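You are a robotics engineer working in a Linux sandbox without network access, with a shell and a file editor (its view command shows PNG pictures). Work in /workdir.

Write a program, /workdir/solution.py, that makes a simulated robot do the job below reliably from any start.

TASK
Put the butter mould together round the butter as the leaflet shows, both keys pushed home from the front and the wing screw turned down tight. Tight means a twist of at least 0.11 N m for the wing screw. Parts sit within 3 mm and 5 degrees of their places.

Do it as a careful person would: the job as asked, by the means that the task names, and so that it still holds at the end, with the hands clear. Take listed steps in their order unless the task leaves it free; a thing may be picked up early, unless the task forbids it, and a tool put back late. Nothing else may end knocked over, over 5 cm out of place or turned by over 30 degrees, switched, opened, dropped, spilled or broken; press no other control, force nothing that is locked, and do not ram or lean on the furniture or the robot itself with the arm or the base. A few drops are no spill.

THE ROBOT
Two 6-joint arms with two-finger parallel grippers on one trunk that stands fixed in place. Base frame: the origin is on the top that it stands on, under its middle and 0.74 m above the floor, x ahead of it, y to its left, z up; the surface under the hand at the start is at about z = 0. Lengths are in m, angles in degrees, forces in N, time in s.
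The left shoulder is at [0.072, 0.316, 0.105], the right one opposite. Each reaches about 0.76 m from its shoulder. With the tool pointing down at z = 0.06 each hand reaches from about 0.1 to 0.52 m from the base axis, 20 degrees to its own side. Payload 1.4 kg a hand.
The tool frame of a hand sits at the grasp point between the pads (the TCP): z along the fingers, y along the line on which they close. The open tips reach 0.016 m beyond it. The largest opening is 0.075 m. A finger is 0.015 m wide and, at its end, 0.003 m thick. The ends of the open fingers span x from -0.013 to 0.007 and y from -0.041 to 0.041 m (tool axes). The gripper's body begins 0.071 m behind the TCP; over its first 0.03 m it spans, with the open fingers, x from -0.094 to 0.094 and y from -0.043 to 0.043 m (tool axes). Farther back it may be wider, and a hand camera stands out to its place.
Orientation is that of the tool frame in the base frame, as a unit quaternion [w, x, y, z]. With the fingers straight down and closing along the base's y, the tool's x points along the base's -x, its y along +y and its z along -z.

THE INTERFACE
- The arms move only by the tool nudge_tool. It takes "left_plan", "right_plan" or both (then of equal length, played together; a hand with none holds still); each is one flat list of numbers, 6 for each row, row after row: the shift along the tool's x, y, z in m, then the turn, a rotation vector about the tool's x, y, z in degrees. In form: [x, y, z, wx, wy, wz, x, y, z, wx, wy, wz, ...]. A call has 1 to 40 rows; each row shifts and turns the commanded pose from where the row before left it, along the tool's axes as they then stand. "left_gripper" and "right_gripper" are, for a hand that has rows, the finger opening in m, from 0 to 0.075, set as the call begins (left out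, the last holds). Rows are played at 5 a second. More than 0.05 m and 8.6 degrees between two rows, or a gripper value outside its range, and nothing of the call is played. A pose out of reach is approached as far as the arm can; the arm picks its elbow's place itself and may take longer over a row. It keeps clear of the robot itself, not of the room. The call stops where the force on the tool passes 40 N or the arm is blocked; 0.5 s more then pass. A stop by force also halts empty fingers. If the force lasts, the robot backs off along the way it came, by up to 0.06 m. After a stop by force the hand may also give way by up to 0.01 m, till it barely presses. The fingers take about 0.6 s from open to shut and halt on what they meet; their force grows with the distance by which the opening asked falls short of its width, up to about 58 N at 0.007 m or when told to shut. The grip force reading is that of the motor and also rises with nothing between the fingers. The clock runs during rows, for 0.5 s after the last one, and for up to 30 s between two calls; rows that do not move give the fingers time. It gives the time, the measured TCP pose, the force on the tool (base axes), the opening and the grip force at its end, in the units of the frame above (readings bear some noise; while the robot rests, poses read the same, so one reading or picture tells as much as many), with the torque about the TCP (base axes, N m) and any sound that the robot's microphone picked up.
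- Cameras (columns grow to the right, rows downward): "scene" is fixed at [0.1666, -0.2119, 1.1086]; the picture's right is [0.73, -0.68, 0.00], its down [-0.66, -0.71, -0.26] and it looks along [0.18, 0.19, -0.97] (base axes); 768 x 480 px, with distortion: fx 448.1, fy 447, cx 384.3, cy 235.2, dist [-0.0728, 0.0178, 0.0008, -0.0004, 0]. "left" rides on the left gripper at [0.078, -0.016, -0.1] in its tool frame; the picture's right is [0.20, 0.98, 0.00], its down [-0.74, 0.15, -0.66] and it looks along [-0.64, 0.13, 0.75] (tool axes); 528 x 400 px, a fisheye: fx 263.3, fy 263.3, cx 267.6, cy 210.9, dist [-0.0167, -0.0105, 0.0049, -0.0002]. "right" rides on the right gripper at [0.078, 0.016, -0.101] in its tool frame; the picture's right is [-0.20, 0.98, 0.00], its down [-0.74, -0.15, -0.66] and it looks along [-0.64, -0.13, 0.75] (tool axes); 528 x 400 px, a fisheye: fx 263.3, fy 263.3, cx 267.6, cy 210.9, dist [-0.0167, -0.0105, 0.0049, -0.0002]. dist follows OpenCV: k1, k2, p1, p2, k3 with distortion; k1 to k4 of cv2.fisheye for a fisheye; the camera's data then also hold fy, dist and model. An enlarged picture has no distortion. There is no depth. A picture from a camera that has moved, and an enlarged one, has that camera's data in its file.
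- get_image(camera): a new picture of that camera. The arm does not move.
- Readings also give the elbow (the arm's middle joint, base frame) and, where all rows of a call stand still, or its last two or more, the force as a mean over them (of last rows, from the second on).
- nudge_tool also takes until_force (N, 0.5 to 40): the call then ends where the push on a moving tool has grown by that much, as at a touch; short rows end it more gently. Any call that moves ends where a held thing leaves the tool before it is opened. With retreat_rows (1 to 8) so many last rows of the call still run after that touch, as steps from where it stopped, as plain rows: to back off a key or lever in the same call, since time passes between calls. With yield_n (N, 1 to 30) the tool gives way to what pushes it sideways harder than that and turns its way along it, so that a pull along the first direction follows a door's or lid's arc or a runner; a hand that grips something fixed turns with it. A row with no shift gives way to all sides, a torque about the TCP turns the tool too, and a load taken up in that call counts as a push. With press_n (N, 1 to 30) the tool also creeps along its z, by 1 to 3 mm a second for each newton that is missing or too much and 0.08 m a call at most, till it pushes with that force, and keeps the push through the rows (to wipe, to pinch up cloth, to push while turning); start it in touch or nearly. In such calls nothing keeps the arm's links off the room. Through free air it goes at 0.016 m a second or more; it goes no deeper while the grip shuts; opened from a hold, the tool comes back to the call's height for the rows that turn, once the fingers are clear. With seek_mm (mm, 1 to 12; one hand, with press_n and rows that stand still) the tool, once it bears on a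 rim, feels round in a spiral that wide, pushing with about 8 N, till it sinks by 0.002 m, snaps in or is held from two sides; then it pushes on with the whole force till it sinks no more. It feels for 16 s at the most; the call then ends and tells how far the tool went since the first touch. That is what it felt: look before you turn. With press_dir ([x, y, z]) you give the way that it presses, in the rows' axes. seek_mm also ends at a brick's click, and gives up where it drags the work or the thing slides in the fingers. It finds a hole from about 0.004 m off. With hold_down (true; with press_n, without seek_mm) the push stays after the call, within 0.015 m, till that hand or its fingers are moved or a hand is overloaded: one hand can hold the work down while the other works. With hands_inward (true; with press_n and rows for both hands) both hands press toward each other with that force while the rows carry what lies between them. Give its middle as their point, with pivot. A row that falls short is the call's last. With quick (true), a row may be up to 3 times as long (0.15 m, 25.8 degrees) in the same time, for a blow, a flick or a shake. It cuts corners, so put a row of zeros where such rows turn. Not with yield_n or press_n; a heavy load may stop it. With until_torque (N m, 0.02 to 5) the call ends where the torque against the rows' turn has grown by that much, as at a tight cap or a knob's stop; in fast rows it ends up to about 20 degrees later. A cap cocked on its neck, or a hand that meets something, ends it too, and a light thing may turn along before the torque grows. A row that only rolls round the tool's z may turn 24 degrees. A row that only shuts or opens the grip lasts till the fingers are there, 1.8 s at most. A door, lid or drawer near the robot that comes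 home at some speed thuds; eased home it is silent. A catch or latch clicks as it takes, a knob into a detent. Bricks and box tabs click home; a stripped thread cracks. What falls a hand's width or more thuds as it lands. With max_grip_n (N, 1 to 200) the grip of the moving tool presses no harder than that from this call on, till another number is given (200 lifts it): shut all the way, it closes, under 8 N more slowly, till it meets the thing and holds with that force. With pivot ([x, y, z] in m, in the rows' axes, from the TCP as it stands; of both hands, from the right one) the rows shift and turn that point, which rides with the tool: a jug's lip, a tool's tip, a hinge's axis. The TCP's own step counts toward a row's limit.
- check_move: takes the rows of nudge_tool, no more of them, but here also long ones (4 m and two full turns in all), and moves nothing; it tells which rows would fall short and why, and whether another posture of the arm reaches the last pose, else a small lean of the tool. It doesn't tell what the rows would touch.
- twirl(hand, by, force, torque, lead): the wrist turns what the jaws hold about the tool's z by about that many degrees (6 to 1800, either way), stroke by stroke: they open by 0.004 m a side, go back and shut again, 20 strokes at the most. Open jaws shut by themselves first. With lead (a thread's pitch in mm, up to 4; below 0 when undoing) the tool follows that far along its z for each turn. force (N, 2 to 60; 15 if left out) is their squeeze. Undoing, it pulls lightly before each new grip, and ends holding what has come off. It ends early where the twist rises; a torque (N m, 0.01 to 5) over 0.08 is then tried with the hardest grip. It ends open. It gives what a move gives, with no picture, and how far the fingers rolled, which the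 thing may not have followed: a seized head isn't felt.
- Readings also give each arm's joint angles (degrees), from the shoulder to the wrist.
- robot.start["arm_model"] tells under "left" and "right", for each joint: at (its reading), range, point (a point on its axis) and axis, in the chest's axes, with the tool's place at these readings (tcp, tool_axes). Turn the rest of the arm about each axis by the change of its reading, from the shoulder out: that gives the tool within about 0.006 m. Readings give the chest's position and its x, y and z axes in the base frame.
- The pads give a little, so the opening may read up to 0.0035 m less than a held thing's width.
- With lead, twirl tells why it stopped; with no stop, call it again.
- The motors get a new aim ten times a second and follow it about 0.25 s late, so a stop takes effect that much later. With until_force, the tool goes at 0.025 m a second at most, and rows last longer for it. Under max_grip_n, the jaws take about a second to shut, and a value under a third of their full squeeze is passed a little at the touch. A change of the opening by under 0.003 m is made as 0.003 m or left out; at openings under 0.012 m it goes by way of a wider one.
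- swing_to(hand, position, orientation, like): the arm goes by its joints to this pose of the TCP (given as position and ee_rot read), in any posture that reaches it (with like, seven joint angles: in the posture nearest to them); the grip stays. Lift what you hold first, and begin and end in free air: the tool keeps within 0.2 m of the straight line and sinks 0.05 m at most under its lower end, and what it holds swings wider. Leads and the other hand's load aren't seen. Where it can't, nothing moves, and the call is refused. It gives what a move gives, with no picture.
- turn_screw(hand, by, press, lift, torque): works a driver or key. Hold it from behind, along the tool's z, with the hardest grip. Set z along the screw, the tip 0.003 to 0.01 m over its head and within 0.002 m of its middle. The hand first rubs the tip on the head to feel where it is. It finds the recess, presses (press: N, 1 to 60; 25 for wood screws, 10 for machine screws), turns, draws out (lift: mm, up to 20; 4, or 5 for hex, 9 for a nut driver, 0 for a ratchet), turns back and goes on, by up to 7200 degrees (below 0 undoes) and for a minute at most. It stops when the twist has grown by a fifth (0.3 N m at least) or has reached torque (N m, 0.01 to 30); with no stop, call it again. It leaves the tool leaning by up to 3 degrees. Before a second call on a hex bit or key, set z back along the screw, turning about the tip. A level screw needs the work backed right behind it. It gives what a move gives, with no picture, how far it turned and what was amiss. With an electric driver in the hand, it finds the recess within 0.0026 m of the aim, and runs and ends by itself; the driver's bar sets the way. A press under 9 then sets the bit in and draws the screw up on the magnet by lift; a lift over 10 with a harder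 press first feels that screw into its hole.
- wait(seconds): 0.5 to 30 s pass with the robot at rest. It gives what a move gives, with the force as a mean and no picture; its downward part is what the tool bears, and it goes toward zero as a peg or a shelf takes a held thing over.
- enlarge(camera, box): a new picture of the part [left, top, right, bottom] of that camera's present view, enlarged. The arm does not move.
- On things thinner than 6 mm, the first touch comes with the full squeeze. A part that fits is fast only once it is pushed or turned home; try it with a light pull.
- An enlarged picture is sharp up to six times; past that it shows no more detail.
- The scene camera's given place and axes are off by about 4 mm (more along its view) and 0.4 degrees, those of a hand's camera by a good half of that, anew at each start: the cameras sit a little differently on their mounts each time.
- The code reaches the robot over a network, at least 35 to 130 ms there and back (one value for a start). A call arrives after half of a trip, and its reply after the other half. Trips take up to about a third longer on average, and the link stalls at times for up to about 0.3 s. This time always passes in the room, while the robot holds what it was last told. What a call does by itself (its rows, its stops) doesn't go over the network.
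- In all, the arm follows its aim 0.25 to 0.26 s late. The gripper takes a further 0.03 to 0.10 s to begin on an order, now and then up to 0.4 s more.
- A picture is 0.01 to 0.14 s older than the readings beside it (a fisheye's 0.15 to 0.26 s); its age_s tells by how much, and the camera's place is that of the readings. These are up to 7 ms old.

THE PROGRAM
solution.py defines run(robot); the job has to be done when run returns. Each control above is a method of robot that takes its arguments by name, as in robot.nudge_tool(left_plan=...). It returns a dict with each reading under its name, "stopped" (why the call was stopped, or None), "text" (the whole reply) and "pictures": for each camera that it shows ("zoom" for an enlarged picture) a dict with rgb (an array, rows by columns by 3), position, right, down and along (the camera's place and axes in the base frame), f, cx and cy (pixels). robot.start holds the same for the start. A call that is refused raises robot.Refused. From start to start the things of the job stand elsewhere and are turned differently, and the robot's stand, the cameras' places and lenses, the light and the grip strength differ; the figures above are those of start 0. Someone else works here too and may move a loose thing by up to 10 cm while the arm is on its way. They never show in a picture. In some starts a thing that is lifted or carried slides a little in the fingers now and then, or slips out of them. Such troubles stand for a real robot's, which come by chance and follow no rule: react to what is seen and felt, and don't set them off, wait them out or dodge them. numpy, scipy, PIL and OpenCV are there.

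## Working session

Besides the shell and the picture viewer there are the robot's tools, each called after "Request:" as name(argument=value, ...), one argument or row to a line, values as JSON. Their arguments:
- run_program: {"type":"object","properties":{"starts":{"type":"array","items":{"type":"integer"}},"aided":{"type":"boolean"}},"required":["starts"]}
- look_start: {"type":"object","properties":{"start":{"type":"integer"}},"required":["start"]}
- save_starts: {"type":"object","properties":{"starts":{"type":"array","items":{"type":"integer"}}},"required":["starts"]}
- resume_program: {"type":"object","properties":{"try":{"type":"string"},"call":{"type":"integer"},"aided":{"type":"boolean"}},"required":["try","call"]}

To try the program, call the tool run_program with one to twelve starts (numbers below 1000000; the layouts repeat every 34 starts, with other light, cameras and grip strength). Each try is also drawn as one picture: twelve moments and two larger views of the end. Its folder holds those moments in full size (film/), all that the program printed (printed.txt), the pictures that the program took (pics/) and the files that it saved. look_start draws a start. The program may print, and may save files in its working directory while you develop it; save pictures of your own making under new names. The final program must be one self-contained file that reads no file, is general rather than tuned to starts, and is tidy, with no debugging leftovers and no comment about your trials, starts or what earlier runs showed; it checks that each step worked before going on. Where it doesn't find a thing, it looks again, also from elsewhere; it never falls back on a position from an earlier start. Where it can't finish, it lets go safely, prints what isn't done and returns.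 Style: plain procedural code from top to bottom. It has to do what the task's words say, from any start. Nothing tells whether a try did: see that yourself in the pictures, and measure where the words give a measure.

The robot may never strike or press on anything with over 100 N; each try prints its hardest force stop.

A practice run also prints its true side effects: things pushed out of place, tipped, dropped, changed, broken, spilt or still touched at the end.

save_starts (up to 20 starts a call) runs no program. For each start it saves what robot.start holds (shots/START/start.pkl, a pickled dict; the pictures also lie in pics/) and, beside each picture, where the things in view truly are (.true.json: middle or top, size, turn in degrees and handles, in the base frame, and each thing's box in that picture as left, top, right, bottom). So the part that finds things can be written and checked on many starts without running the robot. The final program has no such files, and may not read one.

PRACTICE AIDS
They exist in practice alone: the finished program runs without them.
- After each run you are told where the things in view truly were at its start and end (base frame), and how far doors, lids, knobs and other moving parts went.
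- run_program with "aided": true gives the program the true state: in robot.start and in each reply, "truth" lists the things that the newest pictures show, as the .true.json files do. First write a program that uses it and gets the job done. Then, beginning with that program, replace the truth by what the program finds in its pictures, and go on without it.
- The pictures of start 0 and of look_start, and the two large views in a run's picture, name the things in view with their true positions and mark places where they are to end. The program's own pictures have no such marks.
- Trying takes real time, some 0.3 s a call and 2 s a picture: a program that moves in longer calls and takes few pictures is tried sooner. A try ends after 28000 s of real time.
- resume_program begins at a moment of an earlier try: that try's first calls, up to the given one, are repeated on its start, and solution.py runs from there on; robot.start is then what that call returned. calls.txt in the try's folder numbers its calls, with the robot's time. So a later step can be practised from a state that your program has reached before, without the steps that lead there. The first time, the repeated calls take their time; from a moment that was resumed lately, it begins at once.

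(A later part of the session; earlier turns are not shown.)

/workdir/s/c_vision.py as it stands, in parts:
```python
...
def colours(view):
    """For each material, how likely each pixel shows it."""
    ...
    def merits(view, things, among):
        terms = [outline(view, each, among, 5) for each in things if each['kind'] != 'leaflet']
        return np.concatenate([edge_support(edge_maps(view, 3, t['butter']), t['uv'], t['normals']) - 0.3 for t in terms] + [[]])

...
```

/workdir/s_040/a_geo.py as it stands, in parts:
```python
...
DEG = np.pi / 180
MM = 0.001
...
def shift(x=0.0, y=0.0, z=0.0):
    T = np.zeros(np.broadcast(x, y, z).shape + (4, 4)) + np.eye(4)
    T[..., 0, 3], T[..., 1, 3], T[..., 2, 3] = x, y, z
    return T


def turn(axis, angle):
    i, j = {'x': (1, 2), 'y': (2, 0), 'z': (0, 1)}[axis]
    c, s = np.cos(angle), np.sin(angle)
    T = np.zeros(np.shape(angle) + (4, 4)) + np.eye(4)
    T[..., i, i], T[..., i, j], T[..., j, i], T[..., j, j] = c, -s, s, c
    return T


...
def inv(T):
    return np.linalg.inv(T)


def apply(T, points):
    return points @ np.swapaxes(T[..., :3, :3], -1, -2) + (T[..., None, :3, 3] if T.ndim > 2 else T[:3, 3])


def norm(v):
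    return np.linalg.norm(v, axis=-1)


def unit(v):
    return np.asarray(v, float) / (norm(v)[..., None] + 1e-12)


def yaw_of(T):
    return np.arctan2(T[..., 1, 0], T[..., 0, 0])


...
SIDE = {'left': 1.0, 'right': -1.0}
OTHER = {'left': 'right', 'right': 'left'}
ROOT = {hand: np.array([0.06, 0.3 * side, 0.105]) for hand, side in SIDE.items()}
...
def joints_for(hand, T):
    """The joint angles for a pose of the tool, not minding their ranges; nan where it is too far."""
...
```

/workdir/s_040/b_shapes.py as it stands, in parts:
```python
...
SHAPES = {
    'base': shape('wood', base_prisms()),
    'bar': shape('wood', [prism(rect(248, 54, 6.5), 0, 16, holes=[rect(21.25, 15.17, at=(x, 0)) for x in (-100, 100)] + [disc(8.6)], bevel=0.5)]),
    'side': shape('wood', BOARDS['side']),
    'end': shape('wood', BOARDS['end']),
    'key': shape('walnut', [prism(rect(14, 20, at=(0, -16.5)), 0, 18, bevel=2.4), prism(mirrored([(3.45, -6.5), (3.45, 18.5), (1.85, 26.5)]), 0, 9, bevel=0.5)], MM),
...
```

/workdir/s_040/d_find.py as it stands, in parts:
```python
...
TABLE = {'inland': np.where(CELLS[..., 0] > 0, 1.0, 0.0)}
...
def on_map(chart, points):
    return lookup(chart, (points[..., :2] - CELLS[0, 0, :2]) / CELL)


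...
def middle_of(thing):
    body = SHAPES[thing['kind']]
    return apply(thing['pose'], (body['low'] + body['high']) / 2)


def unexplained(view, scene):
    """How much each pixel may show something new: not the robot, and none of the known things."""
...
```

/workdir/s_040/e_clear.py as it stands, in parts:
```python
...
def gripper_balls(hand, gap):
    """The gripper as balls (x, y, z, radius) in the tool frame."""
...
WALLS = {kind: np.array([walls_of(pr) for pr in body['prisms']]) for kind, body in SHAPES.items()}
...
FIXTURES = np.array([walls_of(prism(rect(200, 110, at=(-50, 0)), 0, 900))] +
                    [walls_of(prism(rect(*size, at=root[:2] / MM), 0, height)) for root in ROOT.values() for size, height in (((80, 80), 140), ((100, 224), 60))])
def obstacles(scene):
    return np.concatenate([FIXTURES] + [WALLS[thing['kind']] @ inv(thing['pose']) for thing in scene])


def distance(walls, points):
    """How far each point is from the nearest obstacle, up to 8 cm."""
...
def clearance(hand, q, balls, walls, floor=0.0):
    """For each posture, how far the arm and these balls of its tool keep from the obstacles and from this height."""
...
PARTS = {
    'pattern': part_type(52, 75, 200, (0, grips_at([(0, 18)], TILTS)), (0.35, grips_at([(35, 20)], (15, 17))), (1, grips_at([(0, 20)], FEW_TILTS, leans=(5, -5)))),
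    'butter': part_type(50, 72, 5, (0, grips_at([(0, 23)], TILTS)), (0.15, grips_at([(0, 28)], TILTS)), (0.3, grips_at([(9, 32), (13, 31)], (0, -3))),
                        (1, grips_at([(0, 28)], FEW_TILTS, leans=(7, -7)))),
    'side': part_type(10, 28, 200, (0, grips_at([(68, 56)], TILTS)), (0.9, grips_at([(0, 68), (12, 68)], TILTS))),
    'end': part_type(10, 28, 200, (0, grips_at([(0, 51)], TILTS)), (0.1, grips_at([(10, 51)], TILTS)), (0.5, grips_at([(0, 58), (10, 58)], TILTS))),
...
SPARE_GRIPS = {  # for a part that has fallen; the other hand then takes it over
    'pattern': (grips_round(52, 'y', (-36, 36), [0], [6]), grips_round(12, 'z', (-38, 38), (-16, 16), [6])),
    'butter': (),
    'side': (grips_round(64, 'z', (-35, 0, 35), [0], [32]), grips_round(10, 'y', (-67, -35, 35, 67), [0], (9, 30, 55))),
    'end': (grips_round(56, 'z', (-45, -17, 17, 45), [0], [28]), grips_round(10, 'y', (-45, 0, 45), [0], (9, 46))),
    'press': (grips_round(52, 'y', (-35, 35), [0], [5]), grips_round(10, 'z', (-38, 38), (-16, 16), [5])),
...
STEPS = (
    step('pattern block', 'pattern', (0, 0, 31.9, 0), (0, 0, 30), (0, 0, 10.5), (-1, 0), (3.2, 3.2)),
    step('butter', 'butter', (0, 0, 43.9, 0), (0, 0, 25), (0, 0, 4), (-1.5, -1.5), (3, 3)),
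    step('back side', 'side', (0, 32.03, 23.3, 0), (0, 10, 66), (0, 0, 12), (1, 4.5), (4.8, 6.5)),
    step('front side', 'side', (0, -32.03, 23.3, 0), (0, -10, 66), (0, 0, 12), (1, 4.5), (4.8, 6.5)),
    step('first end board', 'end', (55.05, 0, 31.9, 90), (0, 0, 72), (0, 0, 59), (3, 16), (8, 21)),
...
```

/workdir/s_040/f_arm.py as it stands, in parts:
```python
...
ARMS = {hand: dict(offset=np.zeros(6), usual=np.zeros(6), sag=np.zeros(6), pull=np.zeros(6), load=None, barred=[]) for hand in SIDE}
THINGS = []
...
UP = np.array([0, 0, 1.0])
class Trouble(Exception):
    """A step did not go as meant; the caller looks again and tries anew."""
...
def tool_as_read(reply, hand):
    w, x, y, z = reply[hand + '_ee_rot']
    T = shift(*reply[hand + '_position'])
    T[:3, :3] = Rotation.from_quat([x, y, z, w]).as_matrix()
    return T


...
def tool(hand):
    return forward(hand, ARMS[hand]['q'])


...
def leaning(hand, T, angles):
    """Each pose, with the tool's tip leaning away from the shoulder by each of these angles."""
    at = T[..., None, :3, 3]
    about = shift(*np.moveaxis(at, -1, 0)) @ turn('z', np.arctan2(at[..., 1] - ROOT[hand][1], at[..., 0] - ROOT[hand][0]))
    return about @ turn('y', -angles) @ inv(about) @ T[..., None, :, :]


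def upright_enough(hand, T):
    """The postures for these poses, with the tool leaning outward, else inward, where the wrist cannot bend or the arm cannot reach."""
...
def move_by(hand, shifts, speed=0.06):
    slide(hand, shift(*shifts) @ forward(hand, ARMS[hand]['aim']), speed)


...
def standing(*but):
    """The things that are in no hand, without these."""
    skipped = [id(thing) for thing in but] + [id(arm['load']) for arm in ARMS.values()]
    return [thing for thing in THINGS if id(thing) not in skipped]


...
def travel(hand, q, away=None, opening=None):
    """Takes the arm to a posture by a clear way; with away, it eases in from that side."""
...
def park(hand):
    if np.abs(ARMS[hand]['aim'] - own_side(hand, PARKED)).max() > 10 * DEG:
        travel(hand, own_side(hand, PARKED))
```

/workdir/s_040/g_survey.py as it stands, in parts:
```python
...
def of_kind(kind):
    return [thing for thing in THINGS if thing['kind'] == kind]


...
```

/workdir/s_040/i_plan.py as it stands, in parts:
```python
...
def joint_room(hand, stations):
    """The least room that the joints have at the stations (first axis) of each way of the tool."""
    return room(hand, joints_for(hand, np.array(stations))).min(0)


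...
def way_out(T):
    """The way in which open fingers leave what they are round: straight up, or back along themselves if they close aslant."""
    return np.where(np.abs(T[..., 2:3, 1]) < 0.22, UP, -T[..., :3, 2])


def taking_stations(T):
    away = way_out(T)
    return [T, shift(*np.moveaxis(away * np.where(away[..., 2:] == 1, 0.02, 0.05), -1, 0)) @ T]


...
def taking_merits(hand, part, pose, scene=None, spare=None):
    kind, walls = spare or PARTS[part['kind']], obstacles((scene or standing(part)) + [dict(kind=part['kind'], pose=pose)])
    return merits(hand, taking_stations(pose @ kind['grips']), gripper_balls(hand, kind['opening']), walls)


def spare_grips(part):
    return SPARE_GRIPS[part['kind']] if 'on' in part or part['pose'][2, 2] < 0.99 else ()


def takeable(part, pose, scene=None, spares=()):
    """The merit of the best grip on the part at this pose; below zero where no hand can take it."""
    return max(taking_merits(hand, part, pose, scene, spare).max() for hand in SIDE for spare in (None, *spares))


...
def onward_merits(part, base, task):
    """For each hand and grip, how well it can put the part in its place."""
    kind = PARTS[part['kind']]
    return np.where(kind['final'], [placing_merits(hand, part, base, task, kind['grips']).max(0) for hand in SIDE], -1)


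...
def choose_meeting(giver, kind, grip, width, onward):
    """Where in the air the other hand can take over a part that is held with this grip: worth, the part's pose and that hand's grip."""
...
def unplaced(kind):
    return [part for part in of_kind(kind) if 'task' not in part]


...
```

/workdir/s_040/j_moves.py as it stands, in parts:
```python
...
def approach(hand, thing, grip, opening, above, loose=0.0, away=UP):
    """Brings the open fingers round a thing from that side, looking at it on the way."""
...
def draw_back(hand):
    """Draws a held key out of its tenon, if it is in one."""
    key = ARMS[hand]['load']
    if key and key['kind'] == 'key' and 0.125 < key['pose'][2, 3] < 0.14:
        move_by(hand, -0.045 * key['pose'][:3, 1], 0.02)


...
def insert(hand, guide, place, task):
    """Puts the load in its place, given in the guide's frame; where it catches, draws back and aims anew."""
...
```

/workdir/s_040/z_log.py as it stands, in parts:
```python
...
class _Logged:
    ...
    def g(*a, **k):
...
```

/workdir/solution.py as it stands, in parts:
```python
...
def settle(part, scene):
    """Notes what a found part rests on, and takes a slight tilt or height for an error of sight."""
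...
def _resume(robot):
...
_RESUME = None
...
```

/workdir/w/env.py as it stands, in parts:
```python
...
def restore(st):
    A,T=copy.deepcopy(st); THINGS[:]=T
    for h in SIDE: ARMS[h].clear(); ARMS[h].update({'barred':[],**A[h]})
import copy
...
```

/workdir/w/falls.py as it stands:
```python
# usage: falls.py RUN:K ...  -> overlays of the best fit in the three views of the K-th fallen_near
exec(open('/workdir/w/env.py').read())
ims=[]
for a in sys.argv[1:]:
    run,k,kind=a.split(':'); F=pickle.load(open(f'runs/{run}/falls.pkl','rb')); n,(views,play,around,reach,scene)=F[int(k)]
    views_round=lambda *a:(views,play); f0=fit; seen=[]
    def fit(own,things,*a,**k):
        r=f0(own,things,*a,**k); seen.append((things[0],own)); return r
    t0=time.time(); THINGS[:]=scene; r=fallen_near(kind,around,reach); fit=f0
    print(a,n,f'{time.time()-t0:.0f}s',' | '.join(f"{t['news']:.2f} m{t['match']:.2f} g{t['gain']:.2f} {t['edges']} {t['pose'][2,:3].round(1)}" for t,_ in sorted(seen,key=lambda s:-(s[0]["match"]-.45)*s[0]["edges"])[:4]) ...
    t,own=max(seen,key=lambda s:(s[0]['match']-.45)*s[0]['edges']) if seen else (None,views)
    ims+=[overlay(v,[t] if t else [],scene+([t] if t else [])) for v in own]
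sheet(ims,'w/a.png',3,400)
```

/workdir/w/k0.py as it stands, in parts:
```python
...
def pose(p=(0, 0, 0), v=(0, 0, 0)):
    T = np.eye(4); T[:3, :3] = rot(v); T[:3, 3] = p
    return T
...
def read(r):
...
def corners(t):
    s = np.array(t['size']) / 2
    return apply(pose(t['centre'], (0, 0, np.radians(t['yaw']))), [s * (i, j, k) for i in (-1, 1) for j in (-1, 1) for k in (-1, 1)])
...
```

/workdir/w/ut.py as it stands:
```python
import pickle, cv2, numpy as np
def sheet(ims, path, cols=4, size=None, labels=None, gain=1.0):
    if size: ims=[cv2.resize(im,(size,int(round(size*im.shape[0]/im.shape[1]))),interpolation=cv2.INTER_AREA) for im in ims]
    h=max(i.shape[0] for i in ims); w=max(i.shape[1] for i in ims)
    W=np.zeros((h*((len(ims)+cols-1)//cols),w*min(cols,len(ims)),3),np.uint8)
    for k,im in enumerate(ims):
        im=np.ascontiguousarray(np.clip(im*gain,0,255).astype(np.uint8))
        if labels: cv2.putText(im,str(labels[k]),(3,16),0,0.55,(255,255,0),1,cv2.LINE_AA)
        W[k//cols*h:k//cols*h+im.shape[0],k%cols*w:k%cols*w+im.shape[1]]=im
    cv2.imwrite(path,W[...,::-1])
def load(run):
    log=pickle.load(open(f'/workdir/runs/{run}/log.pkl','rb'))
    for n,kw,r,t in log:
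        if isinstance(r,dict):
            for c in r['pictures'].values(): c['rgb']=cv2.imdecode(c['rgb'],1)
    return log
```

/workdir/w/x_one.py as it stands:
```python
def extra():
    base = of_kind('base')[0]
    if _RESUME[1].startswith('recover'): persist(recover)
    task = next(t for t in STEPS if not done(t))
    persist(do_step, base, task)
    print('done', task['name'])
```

View /workdir/w/a.png

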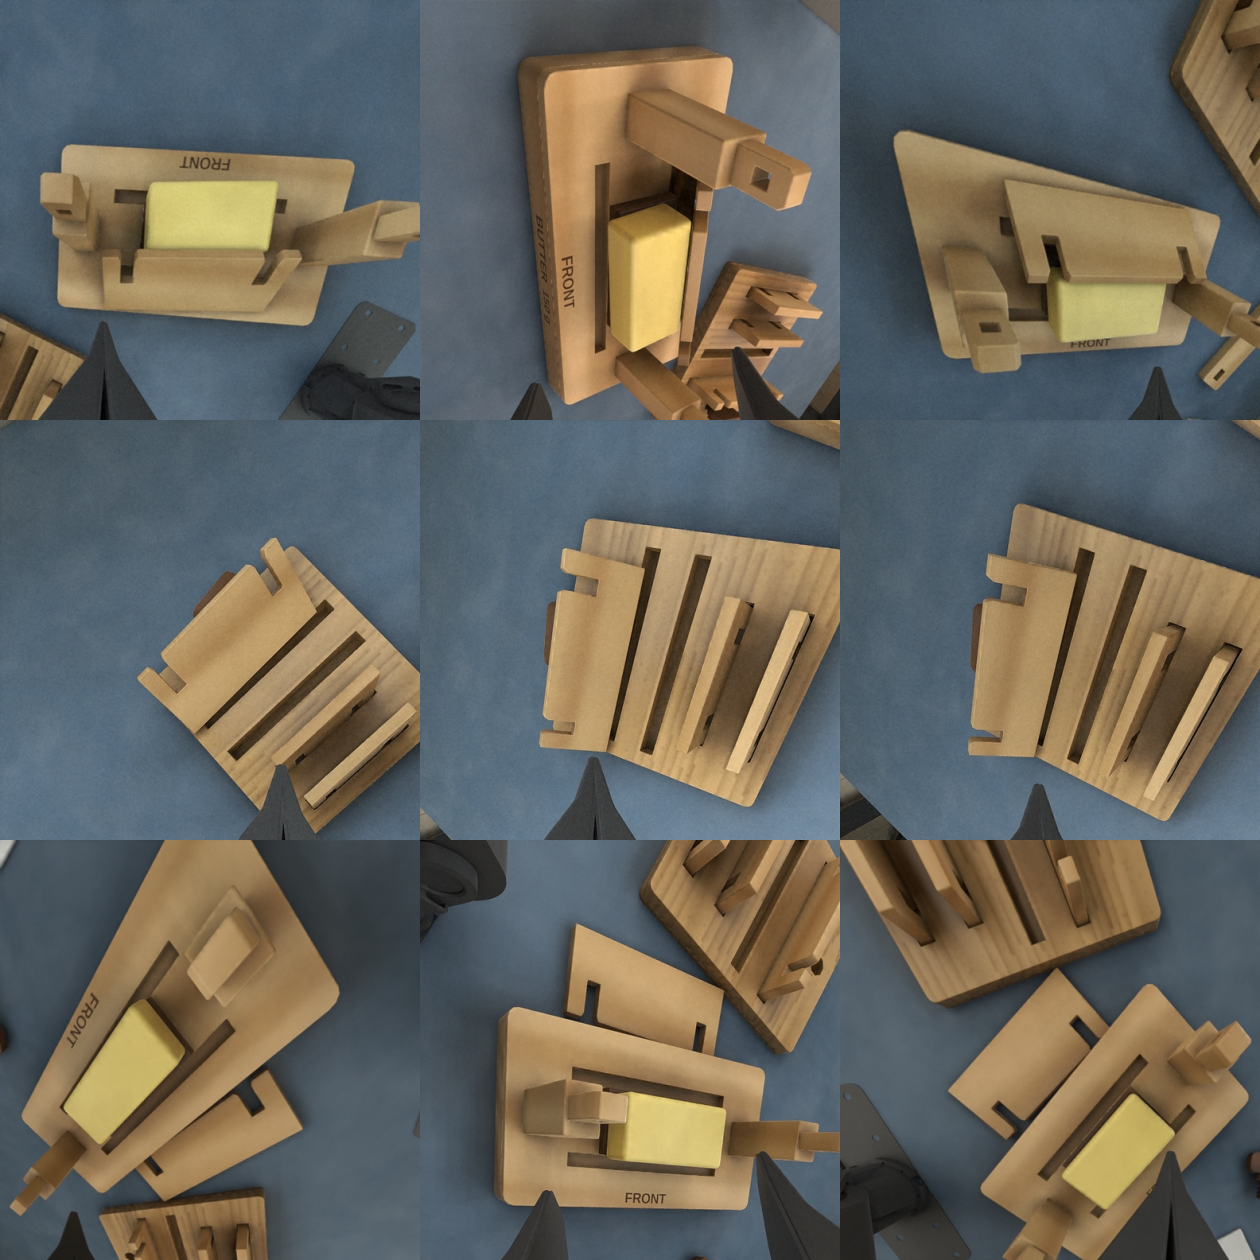

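```bash
cd /workdir; cat > w/t54.py <<'E'
exec(open('/workdir/w/env.py').read())
for run,mark in (('040_start1','back side+'),('040_start6','front side+'),('040_start18','front side')):
    M,T=pickle.load(open(f'runs/{run}/marks.pkl','rb')); TABLE.update(T); restore(M[mark][1])
    part=[t for t in unplaced('side') if t['pose'][2,2]<0.99][0]; base=of_kind('base')[0]
    print(run,(inv(base['pose'])@part['pose'])[:3,3]/MM, base['pose'][:2,3]/MM, yaw_of(base['pose'])/DEG)
    task=STEPS[3] if 'front' in mark else STEPS[2]; onward=onward_merits(part,base,task)
    for hand in SIDE:
        for spare in spare_grips(part):
            st=taking_stations(part['pose']@spare['grips']); rm=joint_room(hand,st); ok=rm>2.5*DEG
            balls=gripper_balls(hand,spare['opening']); walls=obstacles(THINGS)
            P=apply(np.array(st),balls[:,:3]); g=(np.minimum(distance(walls,P),P[...,2])-balls[:,3]).min((0,2))
            m=taking_merits(hand,part,part['pose'],None,spare)
            print('  ',hand,spare['width'],'n',len(ok),'reach',ok.sum(),'gripper clear',(g>2.5*MM).sum(),'both',(ok&(g>2.5*MM)).sum(),'best clear of reachable %.1f'%(g[ok].max(initial=-1)/MM),'best room of clear %.1f'%(rm[g>2.5*MM].max(initial=-1)/DEG),'merit',(m>0).sum(), [round(choose_meeting(hand,'side',spare['grips'][k],spare['width'],onward)[0],1) for k in np.flatnonzero(m>0)[:6]])
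E
python3 w/t54.py
```

```text
040_start1 [ 7.76 60.58 34.73] [296.97 216.38] 17.501597699066522
   left 0.064 n 288 reach 26 gripper clear 0 both 0 best clear of reachable -0.5 best room of clear -57.3 merit 0 []
   left 0.01 n 1152 reach 75 gripper clear 0 both 0 best clear of reachable -3.2 best room of clear -57.3 merit 0 []
   right 0.064 n 288 reach 13 gripper clear 0 both 0 best clear of reachable -18.4 best room of clear -57.3 merit 0 []
   right 0.01 n 1152 reach 167 gripper clear 0 both 0 best clear of reachable -2.8 best room of clear -57.3 merit 0 []
040_start6 [295.67 -77.07  21.04] [375.65 276.17] 97.24902698951117
   left 0.064 n 288 reach 85 gripper clear 0 both 0 best clear of reachable -3.0 best room of clear -57.3 merit 0 []
   left 0.01 n 1152 reach 0 gripper clear 148 both 0 best clear of reachable -1000.0 best room of clear -57.3 merit 0 []
   right 0.064 n 288 reach 0 gripper clear 0 both 0 best clear of reachable -1000.0 best room of clear -57.3 merit 0 []
   right 0.01 n 1152 reach 0 gripper clear 147 both 0 best clear of reachable -1000.0 best room of clear -57.3 merit 0 []
040_start18 [  3.17 140.48   5.32] [313.36 273.1 ] 28.04424940537881
   left 0.064 n 288 reach 34 gripper clear 0 both 0 best clear of reachable -3.4 best room of clear -57.3 merit 0 []
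   left 0.01 n 1152 reach 19 gripper clear 0 both 0 best clear of reachable -39.7 best room of clear -57.3 merit 0 []
   right 0.064 n 288 reach 2 gripper clear 0 both 0 best clear of reachable -103.7 best room of clear -57.3 merit 0 []
   right 0.01 n 1152 reach 268 gripper clear 0 both 0 best clear of reachable -39.7 best room of clear -57.3 merit 0 []
```

```bash
cd /workdir; python3 - <<'E'
import sys; sys.path.insert(0,'w'); from ed import ed
ed('d_find', "        c, usable = colours(view), unexplained(view, scene)", "        c, usable = colours(view), unexplained(view, [thing for thing in scene if thing['kind'] != 'slab'])")
ed('k_recover', '''    if part['kind'] == 'bar' and pose[2, 2] < 0:''', '''    if part['kind'] in ('bar', 'butter') and pose[2, 2] < 0:''',
'''    for root in [thing.get('on', thing) for thing in scene if distance(WALLS[thing['kind']] @ inv(thing['pose']), points).min() < 0.005]:
        if root['kind'] in ('base', 'rack'):
            part['on'] = root
    part['pose'] = pose if 'on' in part or points[:, 2].min() > 0.008 else shift(z=-points[:, 2].min()) @ pose
''', '''    height = points[:, 2].min() - SHAPES['slab']['high'][2] * (part['kind'] == 'butter')
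    bearing = points if norm(tilt) > 5 * DEG or height > 0.008 else np.r_[middle[:2, 3], 0.003][None]
    for root in [thing.get('on', thing) for thing in scene if distance(WALLS[thing['kind']] @ inv(thing['pose']), bearing).min() < 0.005]:
        if root['kind'] in ('base', 'rack'):
            part['on'] = root
    part['pose'] = pose if 'on' in part or height > 0.008 else shift(z=-height) @ pose
''',
"    if SPARE_GRIPS.get(thing['kind']):", "    if thing['kind'] in PARTS:",
'''            draw_back(hand)
            move_by(hand, (0.2 - tool(hand)[2, 3]) * UP)
''', '''            draw_back(hand)
            lift_clear(hand)
''',
'''def recover():''', '''def lift_clear(hand):
    """Takes the tool up, or as far out of the way as the arm allows."""
    T = tool(hand)
    outward = unit((T[:3, 3] - ROOT[hand]) * (1, 1, 0))
    for way in ((0.2 - T[2, 3]) * way_out(T), 0.06 * way_out(T), 0.05 * UP + 0.05 * outward, 0.05 * UP - 0.05 * outward):
        try:
            return move_by(hand, way)
        except Trouble:
            pass


def recover():''')
ed('e_clear', "(((80, 80), 140), ((100, 224), 60))", "(((110, 110), 150), ((100, 224), 60))")
ed('f_arm', "load=None, barred=[])", "load=None, barred=[], tried=[])")
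ed('y_run', "            arm['barred'].clear()", "            arm.update(barred=[], tried=[])")
ed('i_plan', '''np.minimum(spare[usable] / (8 * DEG), 1), -1)
''', '''np.minimum(spare[usable] / (8 * DEG), 1), -1)
        for tried in ARMS[hand]['tried']:
            merit[usable] *= np.where(np.abs(q[0] - tried).max(-1) < 12 * DEG, 0.6, 1)
''',
'''def choose_push(part):
    """For a part that no hand can take: a hand, the pose of its shut fingers behind the part, and the shift that frees it; or None."""
    own, others, options = WALLS[part['kind']] @ inv(part['pose']), obstacles(standing(part)), []
    points = apply(part['pose'], SHAPES[part['kind']]['points'][::7])
    foot = points[points[:, 2] < points[:, 2].min() + 0.013]
    for heading in np.arange(0, 360, 30) * DEG:
        way = turn('z', yaw_of(part['pose']) + heading)[:3, 0]
        line = np.r_[foot[:, :2].mean(0), foot[:, 2].min() + 0.005] - np.arange(0, 0.2, 0.002)[:, None] * way
        behind = line[np.argmax(distance(own, line) > 0.017)]
        for length in (0.03, 0.06, 0.1, 0.15):
            swept = points + np.linspace(0.02, length, 6)[:, None, None] * way
            if distance(others, swept).min() < min(0.01, distance(others, points).min() - 0.0015) or on_map(TABLE['inland'], swept).min() < 0.03:
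                break
            after = min(takeable(part, shift(*share * length * way) @ part['pose'], None, spare_grips(part)) for share in (0.7, 1))
            for hand in SIDE if after > 0 else ():
                tips = shift(*behind) @ turn('z', yaw_of(part['pose']) + heading + np.arange(4) * np.pi / 2) @ turn('x', np.pi)
                T, balls = (leaning(hand, tips, np.arange(-40, 45, 8) * DEG) @ shift(z=-0.016)).reshape(-1, 4, 4), gripper_balls(hand, 0)
                merit = np.minimum(merits(hand, taking_stations(T), balls, obstacles(standing())),
                                   merits(hand, [shift(*share * (length + 0.012) * way) @ T for share in (0.5, 1)], balls, others))
                worth = merit + after + T[:, 2, 2] * -3 + np.cos(4 * heading) - 8 * length
                options += [(worth[k], hand, T[k], (length + 0.012) * way) for k in np.flatnonzero(merit > 0)]
    return max(options, key=lambda option: option[0])[1:] if options else None
''', '''def push_spots(part, points, way):
    """Where fingertips can begin to move a part this way, each with its cost: behind its foot, else on its flat top or behind its upper corners."""
    own, middle, top = WALLS[part['kind']] @ inv(part['pose']), middle_of(part), points[:, 2].max()
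    foot, crest = points[points[:, 2] < points[:, 2].min() + 0.013], points[points[:, 2] > top - 0.008]
    aims = [(0, np.r_[foot[:, :2].mean(0), foot[:, 2].min() + 0.005])]
    if 'on' in part:
        aims += [(2, crest.mean(0) + share * (crest[norm(crest - crest.mean(0)).argmax()] - crest.mean(0)) - 0.004 * UP) for share in (-0.85, 0, 0.85)]
    lines = [(cost, aim - np.arange(0, 0.2, 0.002)[:, None] * way) for cost, aim in aims]
    spots = [(cost, line[np.argmax(distance(own, line) > 0.017)]) for cost, line in lines]
    return spots + [(3, np.r_[middle[:2], top + 0.006])] * int(top - points[:, 2].min() < 0.017 and part['kind'] != 'key')


def choose_push(part):
    """For a part that no hand can take: a hand, the pose of its shut fingers at the part, how far they bear down, and the shift that frees it; or None."""
    others, points, options = obstacles(standing(part)), apply(part['pose'], SHAPES[part['kind']]['points'][::7]), []
    for heading in np.arange(0, 360, 30) * DEG:
        way = turn('z', yaw_of(part['pose']) + heading)[:3, 0]
        for length in (0.03, 0.06, 0.1, 0.15):
            swept = points + np.linspace(0.02, length, 6)[:, None, None] * way
            if distance(others, swept).min() < min(0.01, distance(others, points).min() - 0.0015) or on_map(TABLE['inland'], swept).min() < 0.03:
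                break
            after = min(takeable(part, shift(*share * length * way) @ part['pose'], None, spare_grips(part)) for share in (0.7, 1))
            falls_free = 'on' in part and distance(others, (middle_of(part) + length * way) * (1, 1, 0)) > 0.02
            for hand, (cost, spot) in product(SIDE, push_spots(part, points, way) if after > 0 or falls_free else ()):
                tips = shift(*spot) @ turn('z', yaw_of(part['pose']) + heading + np.arange(4) * np.pi / 2) @ turn('x', np.pi)
                T, balls = (leaning(hand, tips, np.arange(-40, 45, 8) * DEG) @ shift(z=-0.016)).reshape(-1, 4, 4), gripper_balls(hand, 0)
                merit = np.minimum(merits(hand, taking_stations(T), balls, obstacles(standing())),
                                   merits(hand, [shift(*share * (length + 0.012) * way) @ T for share in (0.5, 1)], balls, others))
                worth = merit + after - cost + T[:, 2, 2] * -3 + np.cos(4 * heading) - 8 * length
                options += [(worth[k], hand, T[k], 0.013 * (cost == 3), (length + 0.012) * way) for k in np.flatnonzero(merit > 0)]
    return max(options, key=lambda option: option[0])[1:] if options else None
''',
"2 * np.clip(1 - free / 0.06, 0, 1).sum(0)", "np.array([part.get('berth', 2) for part in loose]) @ np.clip(1 - free / 0.06, 0, 1)")
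ed('j_moves', '''        raise Trouble(f"no hand can reach the {part['kind']}")
    hand, T, way = choice
    approach(hand, part, inv(part['pose']) @ T, 0, 0.045, 1.5 * ('on' in part), way_out(T))
''', '''        part['berth'] = 12
        of_kind('base')[0].pop('site', None)
        raise Trouble(f"no hand can reach the {part['kind']}")
    hand, T, bear, way = choice
    approach(hand, part, inv(part['pose']) @ T, 0, 0.045, 1.5 * ('on' in part), way_out(T))
    move_by(hand, -bear * UP, 0.02)
''',
'''        park(OTHER[hand])
    travel(hand, upright_enough(hand, shift(*(above + 0.05) * away)''', '''        park(OTHER[hand])
    ARMS[hand]['tried'].append(joints_for(hand, thing['pose'] @ grip))
    travel(hand, upright_enough(hand, shift(*(above + 0.05) * away)''',
'''    ARMS[hand].update(load=part, held=held, seat=held, grip=kind)''', '''    ARMS[hand].update(load=part, held=held, seat=held, grip=kind, tried=ARMS[hand]['tried'][:-1])''')
ed('z_log', "{'barred': [], **A[h]}", "{'barred': [], 'tried': [], **A[h]}", ''' new {r['news']:.2f}")''', ''' gain {r['gain']:.2f}")''')
E
sed -i "s/{'barred':\[\],\*\*A\[h\]}/{'barred':[],'tried':[],**A[h]}/" w/env.py; head -14 s/a_geo.py; grep -n "news" s/*.py; cat w/x_one.py
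```

```text
import cv2
import numpy as np
from scipy.optimize import least_squares
from scipy.sparse import coo_matrix
from scipy.sparse.csgraph import dijkstra
from scipy.spatial.transform import Rotation

DEG = np.pi / 180
MM = 0.001


# ---------------------------------------------------------------- poses (4 x 4 matrices, or stacks of them)

def shift(x=0.0, y=0.0, z=0.0):
s/d_tumbled.py:80:            found.append(dict(kind=kind, pose=pose @ shift(*-middle), corners=corners, news=merit))
def extra():
    base = of_kind('base')[0]
    if _RESUME[1].startswith('recover'): persist(recover)
    task = next(t for t in STEPS if not done(t))
    persist(do_step, base, task)
    print('done', task['name'])
```

```bash
cd /workdir; python3 - <<'E'
import sys; sys.path.insert(0,'w'); from ed import ed
ed('a_geo', "import cv2\n", "from itertools import product\n\nimport cv2\n")
ed('d_tumbled', "    for pose, merit in zip(T, score):", "    for pose in T:", ", corners=corners, news=merit))", ", corners=corners))")
ed('z_log', "def _resume(robot):\n", "def _resume(robot):\n    global _RESUME\n    if isinstance(_RESUME, dict): _RESUME = _RESUME[min(_RESUME, key=lambda t: abs(t - robot.start['t']))]\n")
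E
cat > mkr <<'E'
#!/usr/bin/env python3
# usage: ./mkr extra.py|- 'RUN:mark' ...
import sys,os,pickle
os.system('./mk'); R={}
for a in sys.argv[2:]:
    run,mark=a.split(':'); n=pickle.load(open(f'runs/{run}/marks.pkl','rb'))[0][mark][0]; L=pickle.load(open(f'runs/{run}/log.pkl','rb'))
    first=pickle.load(open(f'runs/{run}/marks.pkl','rb'))[0]['end'][0]-(len(L)-1)
    t=[r[2]['t'] for r in L[:n-first+1] if isinstance(r[2],dict) and 't' in r[2]][-1]; R[t]=(f'/workdir/runs/{run}/marks.pkl',mark); print(run,mark,'call',n,'t',t)
open('solution.py','a').write(f'_RESUME = {R!r}\n'+(open(sys.argv[1]).read() if sys.argv[1]!='-' else ''))
E
chmod +x mkr; sed -i "s/{t\['news'\]:.2f} m/m/" w/falls.py
cat > w/t55.py <<'E'
exec(open('/workdir/w/env.py').read())
for run,mark in (('040_start1','back side+'),('040_start6','front side+'),('040_start18','front side'),('040_start10','pattern block')):
    M,T=pickle.load(open(f'runs/{run}/marks.pkl','rb')); TABLE.update(T); restore(M[mark][1])
    part=([t for t in unplaced('side') if t['pose'][2,2]<0.99] or [min(of_kind('key'),key=lambda t:t['pose'][0,3])])[0]; base=of_kind('base')[0]
    if part['kind']=='side': part.pop('on'); settle(part,standing(part))
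    t0=time.time(); c=choose_push(part)
    print(run,'on' in part,f'{time.time()-t0:.0f}s',c and (c[0],c[1][:3,3]/MM,c[1][:3,2],c[2],c[3]/MM, joints_for(c[0],c[1])/DEG))
E
python3 w/t55.py; cat w/t13.py | head -40
```

```text
040_start1 True 2s ('left', array([365.64, 241.91,  89.33]), array([ 0.4 , -0.08, -0.91]), 0.0, array([-15.03,  39.22,   0.  ]), array([-18.81,  -6.54,  31.48,  41.27,  -3.27,  50.91]))
040_start6 True 1s ('left', array([497.92, 515.16,  83.8 ]), array([ 0.12,  0.06, -0.99]), 0.0, array([-89.04,  67.93,   0.  ]), array([  31.22,   38.6 ,  -26.59,   70.02,    0.7 , -111.49]))
040_start18 False 0s None
040_start10 False 0s ('right', array([ 125.37, -233.06,   20.38]), array([-0.19, -0.2 , -0.96]), 0.0, array([41.48,  6.57,  0.  ]), array([37.06, -9.69, 52.77, 62.75,  2.37, 28.39]))
exec(open('/workdir/w/env.py').read())
def world(i):
    THINGS[:]=[dict(kind=t['kind'],pose=t['pose'] if not t['tilt'] else flat(*t['centre'][:2],yaw_of(t['pose']))@resting('screw',LYING_SCREW)) for t in truth(i) if t['kind'] not in('side','end') and (t['kind']!='screw' or t['tilt'] or t['pose'][2,3]<.003)]
    rack=of_kind('rack')[0]
    for kind,y,_ in RACK_SLOTS+(() if of_kind('screw') else (('screw',80.7,0),)): THINGS.append(dict(kind=kind,pose=rack['pose']@shift(0,y*MM,.005),on=rack))
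    ys=[t['pose'][1,3] for t in THINGS]; L=of_kind('leaflet')[0]['pose']
    TABLE['inland']=np.clip(np.minimum(np.minimum(CELLS[...,0]+.1,L[0,3]+.06-CELLS[...,0]),np.minimum(CELLS[...,1]-min(min(ys)-.08,-.45),max(max(ys)+.2,.56)-CELLS[...,1])),0,9)
def fmt(P): return f"({P[0,3]*1e3:.0f},{P[1,3]*1e3:.0f},{yaw_of(P)/DEG:.0f})"
if __name__=='__main__':
  for i in map(int,sys.argv[1:]):
    world(i); base=of_kind('base')[0]; t0=time.time()
    try: way=plan_base(base)
    except Trouble as e: print(i,e); continue
    t1=time.time()-t0
    legs=[g for n,(p,g) in enumerate(way) if n==0 or way[n-1][1]!=g]
    o=f"{i} {fmt(base['pose'])}->{fmt(way[-1][0]) if way else ''} n{len(way)} legs{legs} {t1:.0f}s "
    for n in range(4):
        t=way and in_the_way(base,way)
        if not t: break
        o+=' move '+t['kind']
        try: t['pose']=choose_relay(t,np.ones((2,len(PARTS[t['kind']]['grips']))),[dict(kind='base',pose=p) for p,g in way])[2]
        except Trouble: o+='(!!)'; break
    o+='|'
    if way: base['pose']=way[-1][0]
    for task in STEPS:
        c=[t for t in of_kind(task['kind']) if t.get('on') is not base]
        if not c: continue
        part=c[0]; o+=' '+task['kind'][:3]+':'
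        try:
          for n in range(4):
            onward=onward_merits(part,base,task); ch=choose_grip(part,onward)
            if ch: o+=ch[0][0].upper(); break
            if takeable(part,part['pose'])<0 and part['kind']!='butter' and 'on' not in part:
                h,T,wy=choose_push(part); o+=f'({h[0]}push{norm(wy)*1e3:.0f} {fmt(part["pose"])})'; part['pose']=shift(*wy-0.012*unit(wy))@part['pose']; continue
            h,g,p=choose_relay(part,onward); o+=h[0]+(f'{p[2,3]*1e3:.0f}' if part['kind']=='butter' else ''); part['pose']=p; part.pop('on',None)
        except Trouble as e: o+='!!'+fmt(part['pose'])+str(e)
        part.update(on=base,pose=base['pose']@task['places'][0],task=task['name'])
    print(o,f'{time.time()-t0:.0f}s',flush=True)
```

```bash
cd /workdir; cat > w/t56.py <<'E'
exec(open('/workdir/w/env.py').read())
M,T=pickle.load(open(f'runs/040_start10/marks.pkl','rb')); TABLE.update(T); restore(M['pattern block'][1])
part=min(of_kind('key'),key=lambda t:t['pose'][0,3]); h,T,b,w=choose_push(part)
for z in (0,.02,.045,.07,.095,.12):
    try: q=upright_enough(h,shift(z=z)@T); print(z,q/DEG,clearance(h,q,gripper_balls(h,0),FIXTURES)/MM)
    except Trouble as e: print(z,e)
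q=np.array([33,-22,34,87,0,28])*DEG; print(clearance(h,q,gripper_balls(h,0),FIXTURES)/MM)
L=load('037_start10')
for n,(k,kw,r,t) in enumerate(L[:60]):
    if k=='nudge_tool' and 'right_plan' in kw and n>8: q=joints_for('right',tool_as_read(r,'right')); print(n,(q/DEG).round(),np.round(r['right_position'],3),clearance('right',q,gripper_balls(h,0),FIXTURES)/MM)
M,T=pickle.load(open(f'runs/040_start18/marks.pkl','rb')); TABLE.update(T); restore(M['front side'][1])
part=[t for t in unplaced('side') if t['pose'][2,2]<0.99][0]; part.pop('on'); settle(part,standing(part))
others, points= obstacles(standing(part)), apply(part['pose'], SHAPES[part['kind']]['points'][::7]); print('d0',distance(others, points).min()/MM)
for heading in np.arange(0, 360, 15) * DEG:
    way = turn('z', yaw_of(part['pose']) + heading)[:3, 0]
    d=[distance(others, points + np.linspace(0.02, l, 6)[:, None, None] * way).min()/MM for l in (0.03,.06,.1,.15)]
    if d[0]>-5: print(round(heading/DEG),np.round(d,1),[round(takeable(part, shift(*l * way) @ part['pose'], None, spare_grips(part)),1) for l in (.03,.06,.1,.15)])
E
python3 w/t56.py
```

```text
0 [37.06 -9.69 52.77 62.75  2.37 28.39] 6.483126891086402
0.02 [ 37.06 -12.13  49.59  68.36   2.37  28.39] 6.864925846457481
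0.045 [ 37.06 -14.4   45.22  75.01   2.37  28.39] 6.864925846457481
0.07 [ 37.06 -15.89  40.44  81.28   2.37  28.39] 6.864925846457481
0.095 [ 36.35 -21.36  36.55  85.67   1.77  27.52] 7.231213618069887
0.12 [ 32.56 -35.97  34.96  85.65  -1.25  23.62] 5.8692931197583675
13.001032173633575Traceback (most recent call last):
  File "/workdir/w/t56.py", line 8, in <module>
    L=load('037_start10')
  File "/workdir/w/ut.py", line 12, in load
    log=pickle.load(open(f'/workdir/runs/{run}/log.pkl','rb'))
                    ~~~~^^^^^^^^^^^^^^^^^^^^^^^^^^^^^^^^^^^^^
FileNotFoundError: [Errno 2] No such file or directory: '/workdir/runs/037_start10/log.pkl'
```

```bash
cd /workdir; sed -i '8,10d' w/t56.py; python3 w/t56.py | tail -12; ls runs/037_start10; cat runs/037_start10/printed.txt | head; grep -E "push|TROUBLE" runs/036_start10/trace.txt runs/031_start10/trace.txt | head -20 | cut -c1-170
```

```text
30 [-5. -5. -5. -5.] [np.float64(2.5), np.float64(-1.0), np.float64(-1.0), np.float64(-1.0)]
45 [-5. -5. -5. -5.] [np.float64(-1.0), np.float64(-1.0), np.float64(-1.0), np.float64(-1.0)]
60 [-5. -5. -5. -5.] [np.float64(-1.0), np.float64(-1.0), np.float64(-1.0), np.float64(-1.0)]
75 [-5. -5. -5. -5.] [np.float64(-1.0), np.float64(-1.0), np.float64(-1.0), np.float64(-1.0)]
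90 [-5. -5. -5. -5.] [np.float64(-1.0), np.float64(-1.0), np.float64(-1.0), np.float64(2.4)]
105 [-5. -5. -5. -5.] [np.float64(-1.0), np.float64(-1.0), np.float64(-1.0), np.float64(2.6)]
120 [ -5.  -5.  -5. -10.] [np.float64(-1.0), np.float64(-1.0), np.float64(-1.0), np.float64(2.6)]
135 [ -5.  -5. -10. -10.] [np.float64(2.4), np.float64(-1.0), np.float64(-1.0), np.float64(-1.0)]
150 [ -1.1  -4.2 -10.  -10. ] [np.float64(2.6), np.float64(-1.0), np.float64(-1.0), np.float64(-1.0)]
165 [  5.5   5.5 -10.  -10. ] [np.float64(-1.0), np.float64(2.6), np.float64(-1.0), np.float64(-1.0)]
180 [  3.3   3.3 -10.  -10. ] [np.float64(-1.0), np.float64(-1.0), np.float64(-1.0), np.float64(-1.0)]
195 [ -3.8  -9.8 -10.  -10. ] [np.float64(-1.0), np.float64(-1.0), np.float64(-1.0), np.float64(-1.0)]
calls.txt
film
film.png
pics
printed.txt
probe.pkl
solution.py
runs/036_start10/trace.txt:  38 push key (146.8,-233.6,0.0,8.8)
runs/036_start10/trace.txt:  58 TROUBLE play the left arm stopped: left hand out of reach, approached as far as the arm can
runs/036_start10/trace.txt:  60 push key (141.7,-231.7,0.0,11.0)
runs/036_start10/trace.txt:  78 TROUBLE play the left arm stopped: left hand out of reach, approached as far as the arm can
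runs/036_start10/trace.txt:  80 push key (139.9,-231.6,0.0,10.9)
runs/036_start10/trace.txt:  83 TROUBLE play the left arm stopped: left hand out of reach, approached as far as the arm can
runs/036_start10/trace.txt:  85 push key (139.9,-231.6,0.0,10.9)
runs/036_start10/trace.txt:  88 TROUBLE play the left arm stopped: left hand out of reach, approached as far as the arm can
runs/036_start10/trace.txt:  90 push key (139.9,-231.6,0.0,10.9)
runs/036_start10/trace.txt: 105 TROUBLE play the left arm stopped: left hand out of reach, approached as far as the arm can
runs/036_start10/trace.txt: 108 TROUBLE play the left arm stopped: left hand out of reach, approached as far as the arm can
runs/036_start10/trace.txt: 111 TROUBLE play the left arm stopped: left hand out of reach, approached as far as the arm can
runs/036_start10/trace.txt: 114 TROUBLE play the left arm stopped: left hand out of reach, approached as far as the arm can
runs/031_start10/trace.txt: 125 TROUBLE play the right arm stopped: stopped in row 1 (right hand): the held thing left the tool; the commanded pose is now the measured on
runs/031_start10/trace.txt: 494 TROUBLE insert the base is not where it was
runs/031_start10/trace.txt: 672 TROUBLE play the left arm stopped: left hand out of reach, approached as far as the arm can
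runs/031_start10/trace.txt: 675 TROUBLE play the left arm stopped: left hand out of reach, approached as far as the arm can
runs/031_start10/trace.txt: 680 TROUBLE play the left arm stopped: left hand out of reach, approached as far as the arm can
runs/031_start10/trace.txt: 700 TROUBLE play the left arm stopped: left hand out of reach, approached as far as the arm can
runs/031_start10/trace.txt: 703 TROUBLE play the left arm stopped: stopped in row 4 (left hand): the arm was blocked (arm near the other arm); the commanded pose is now t
```

```bash
cd /workdir; tail -32 runs/037_start10/solution.py; ls -t w/*.py | head -20 | tr '\n' ' '; grep -l probe.pkl w/*.py
```

```text
        except (Trouble, ROBOT['robot'].Refused) as trouble:
            last = trouble
    raise Trouble(str(last))

def run(robot):
    import pickle
    begin(robot)
    for hand in SIDE:
        move_by(hand, max(0.01, 0.23 - tool(hand)[2, 3]) * UP, 0.15)
    for hand in SIDE:
        park(hand)
    rng = np.random.default_rng(0); out = []
    for case in range(700):
        hand = ('left', 'right')[case % 2]; arm = ARMS[hand]
        centre = [ROOT[OTHER[hand]], ROOT[hand], np.array([0.03, 0, 0])][case % 3]
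        while True:
            a, r = rng.uniform(-100, 100) * DEG, rng.uniform(0.06, 0.2)
            T = shift(centre[0] + r * np.cos(a), centre[1] + r * np.sin(a), rng.uniform(0.015, 0.12)) @ turn('z', rng.uniform(0, 7)) @ turn('y', rng.uniform(0, 50) * DEG) @ turn('z', rng.uniform(0, 7)) @ turn('x', np.pi)
            q = joints_for(hand, T)
            if leeway(q) > 2 * DEG and q[2] > -60 * DEG: break
        free = shift(0.32 - 0.0, np.clip(T[1, 3], -0.3, 0.3) * (0.5 if case % 3 == 0 else 1), 0.14) @ (shift(*-T[:3, 3]) @ T)
        via = joints_for(hand, free)
        if not leeway(via) > 0: via = (q + arm['aim']) / 2
        path = np.vstack([np.linspace(arm['aim'], via, 6)[1:], np.linspace(via, q, 31)[1:]])
        P = [arm['command']] + list(forward(hand, path))
        rows = [step_of(inv(A) @ B) * np.r_[1, 1, 1, [1 / DEG] * 3] for A, B in zip(P, P[1:])]
        try:
            r = robot.check_move(**{hand + '_plan': np.ravel(rows).tolist()}); r = r['text']
        except robot.Refused as e:
            r = 'REFUSED ' + str(e)
        out.append((hand, path, r))
    pickle.dump((out, {h: ARMS[h]['q'] for h in SIDE}), open('probe.pkl', 'wb'))
w/t56.py w/t55.py w/falls.py w/env.py w/t54.py w/t53.py w/t52.py w/t51.py w/t50.py w/x_drop.py w/x_one.py w/t49.py w/t48.py w/t47.py w/t46.py w/t45.py w/raw.py w/t44.py w/t43.py w/t13.py w/t31.py
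w/t47.py
w/t48.py
```

```bash
cd /workdir; cat w/t48.py; cat > w/t57.py <<'E'
exec(open('/workdir/w/env.py').read())
import re
out,Q=pickle.load(open('runs/037_start10/probe.pkl','rb'))
print(out[1][2][:400]); print(out[4][2][:400])
E
python3 w/t57.py
```

```text
exec(open('/workdir/w/env.py').read())
import re
out,Q=pickle.load(open('runs/037_start10/probe.pkl','rb'))
bad=[];good=[]
for n,(hand,path,txt) in enumerate(out):
    m=re.search(r'\(row (\d+): ([^;]*); short by (\S+) m',txt)
    k=int(m[1])-1 if m else 35
    good+=[(hand,path[j]) for j in range(5,k)][-6:]
    if m and k>5: bad.append((hand,path[k],m[2][-4:],n%3,float(m[3])))
def model(hand,q):
    return clearance(hand,q[None],gripper_balls(hand,.075),np.concatenate([FIXTURES,PARKED_WALLS[OTHER[hand]]]),-1)[0]
if __name__=='__main__':
  G=np.array([model(*g) for g in good]); print('good',len(G),np.percentile(G,[0,5,25,50])/MM)
  for why in ('body',' arm'):
    for c in range(3):
        B=np.array([model(b[0],b[1]) for b in bad if b[2]==why and b[3]==c])
        if len(B): print(why,c,len(B),np.percentile(B,[0,25,50,75,95,100])/MM)
  for b in [b for b in bad if model(b[0],b[1])>.003][:25]:
    T=forward(b[0],b[1]); print(b[0][0],b[2],b[3],(b[1]/DEG).round(),(T[:3,3]/MM).round(),round(model(b[0],b[1])/MM),b[4])
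right hand would fall short: row 22, 23, 24, 25, 26, 27, 28, 29, 30, 31, 32, 33, 34, 35 (row 22: the arm would meet the robot's body; short by 0.006 m and 6.0 degrees; no clear posture reaches the last pose from here)
left hand would fall short: row 30, 31, 32, 33, 34, 35 (row 30: the arm would meet the robot's body; short by 0.007 m and 0.0 degrees; no clear posture reaches the last pose from here)
```

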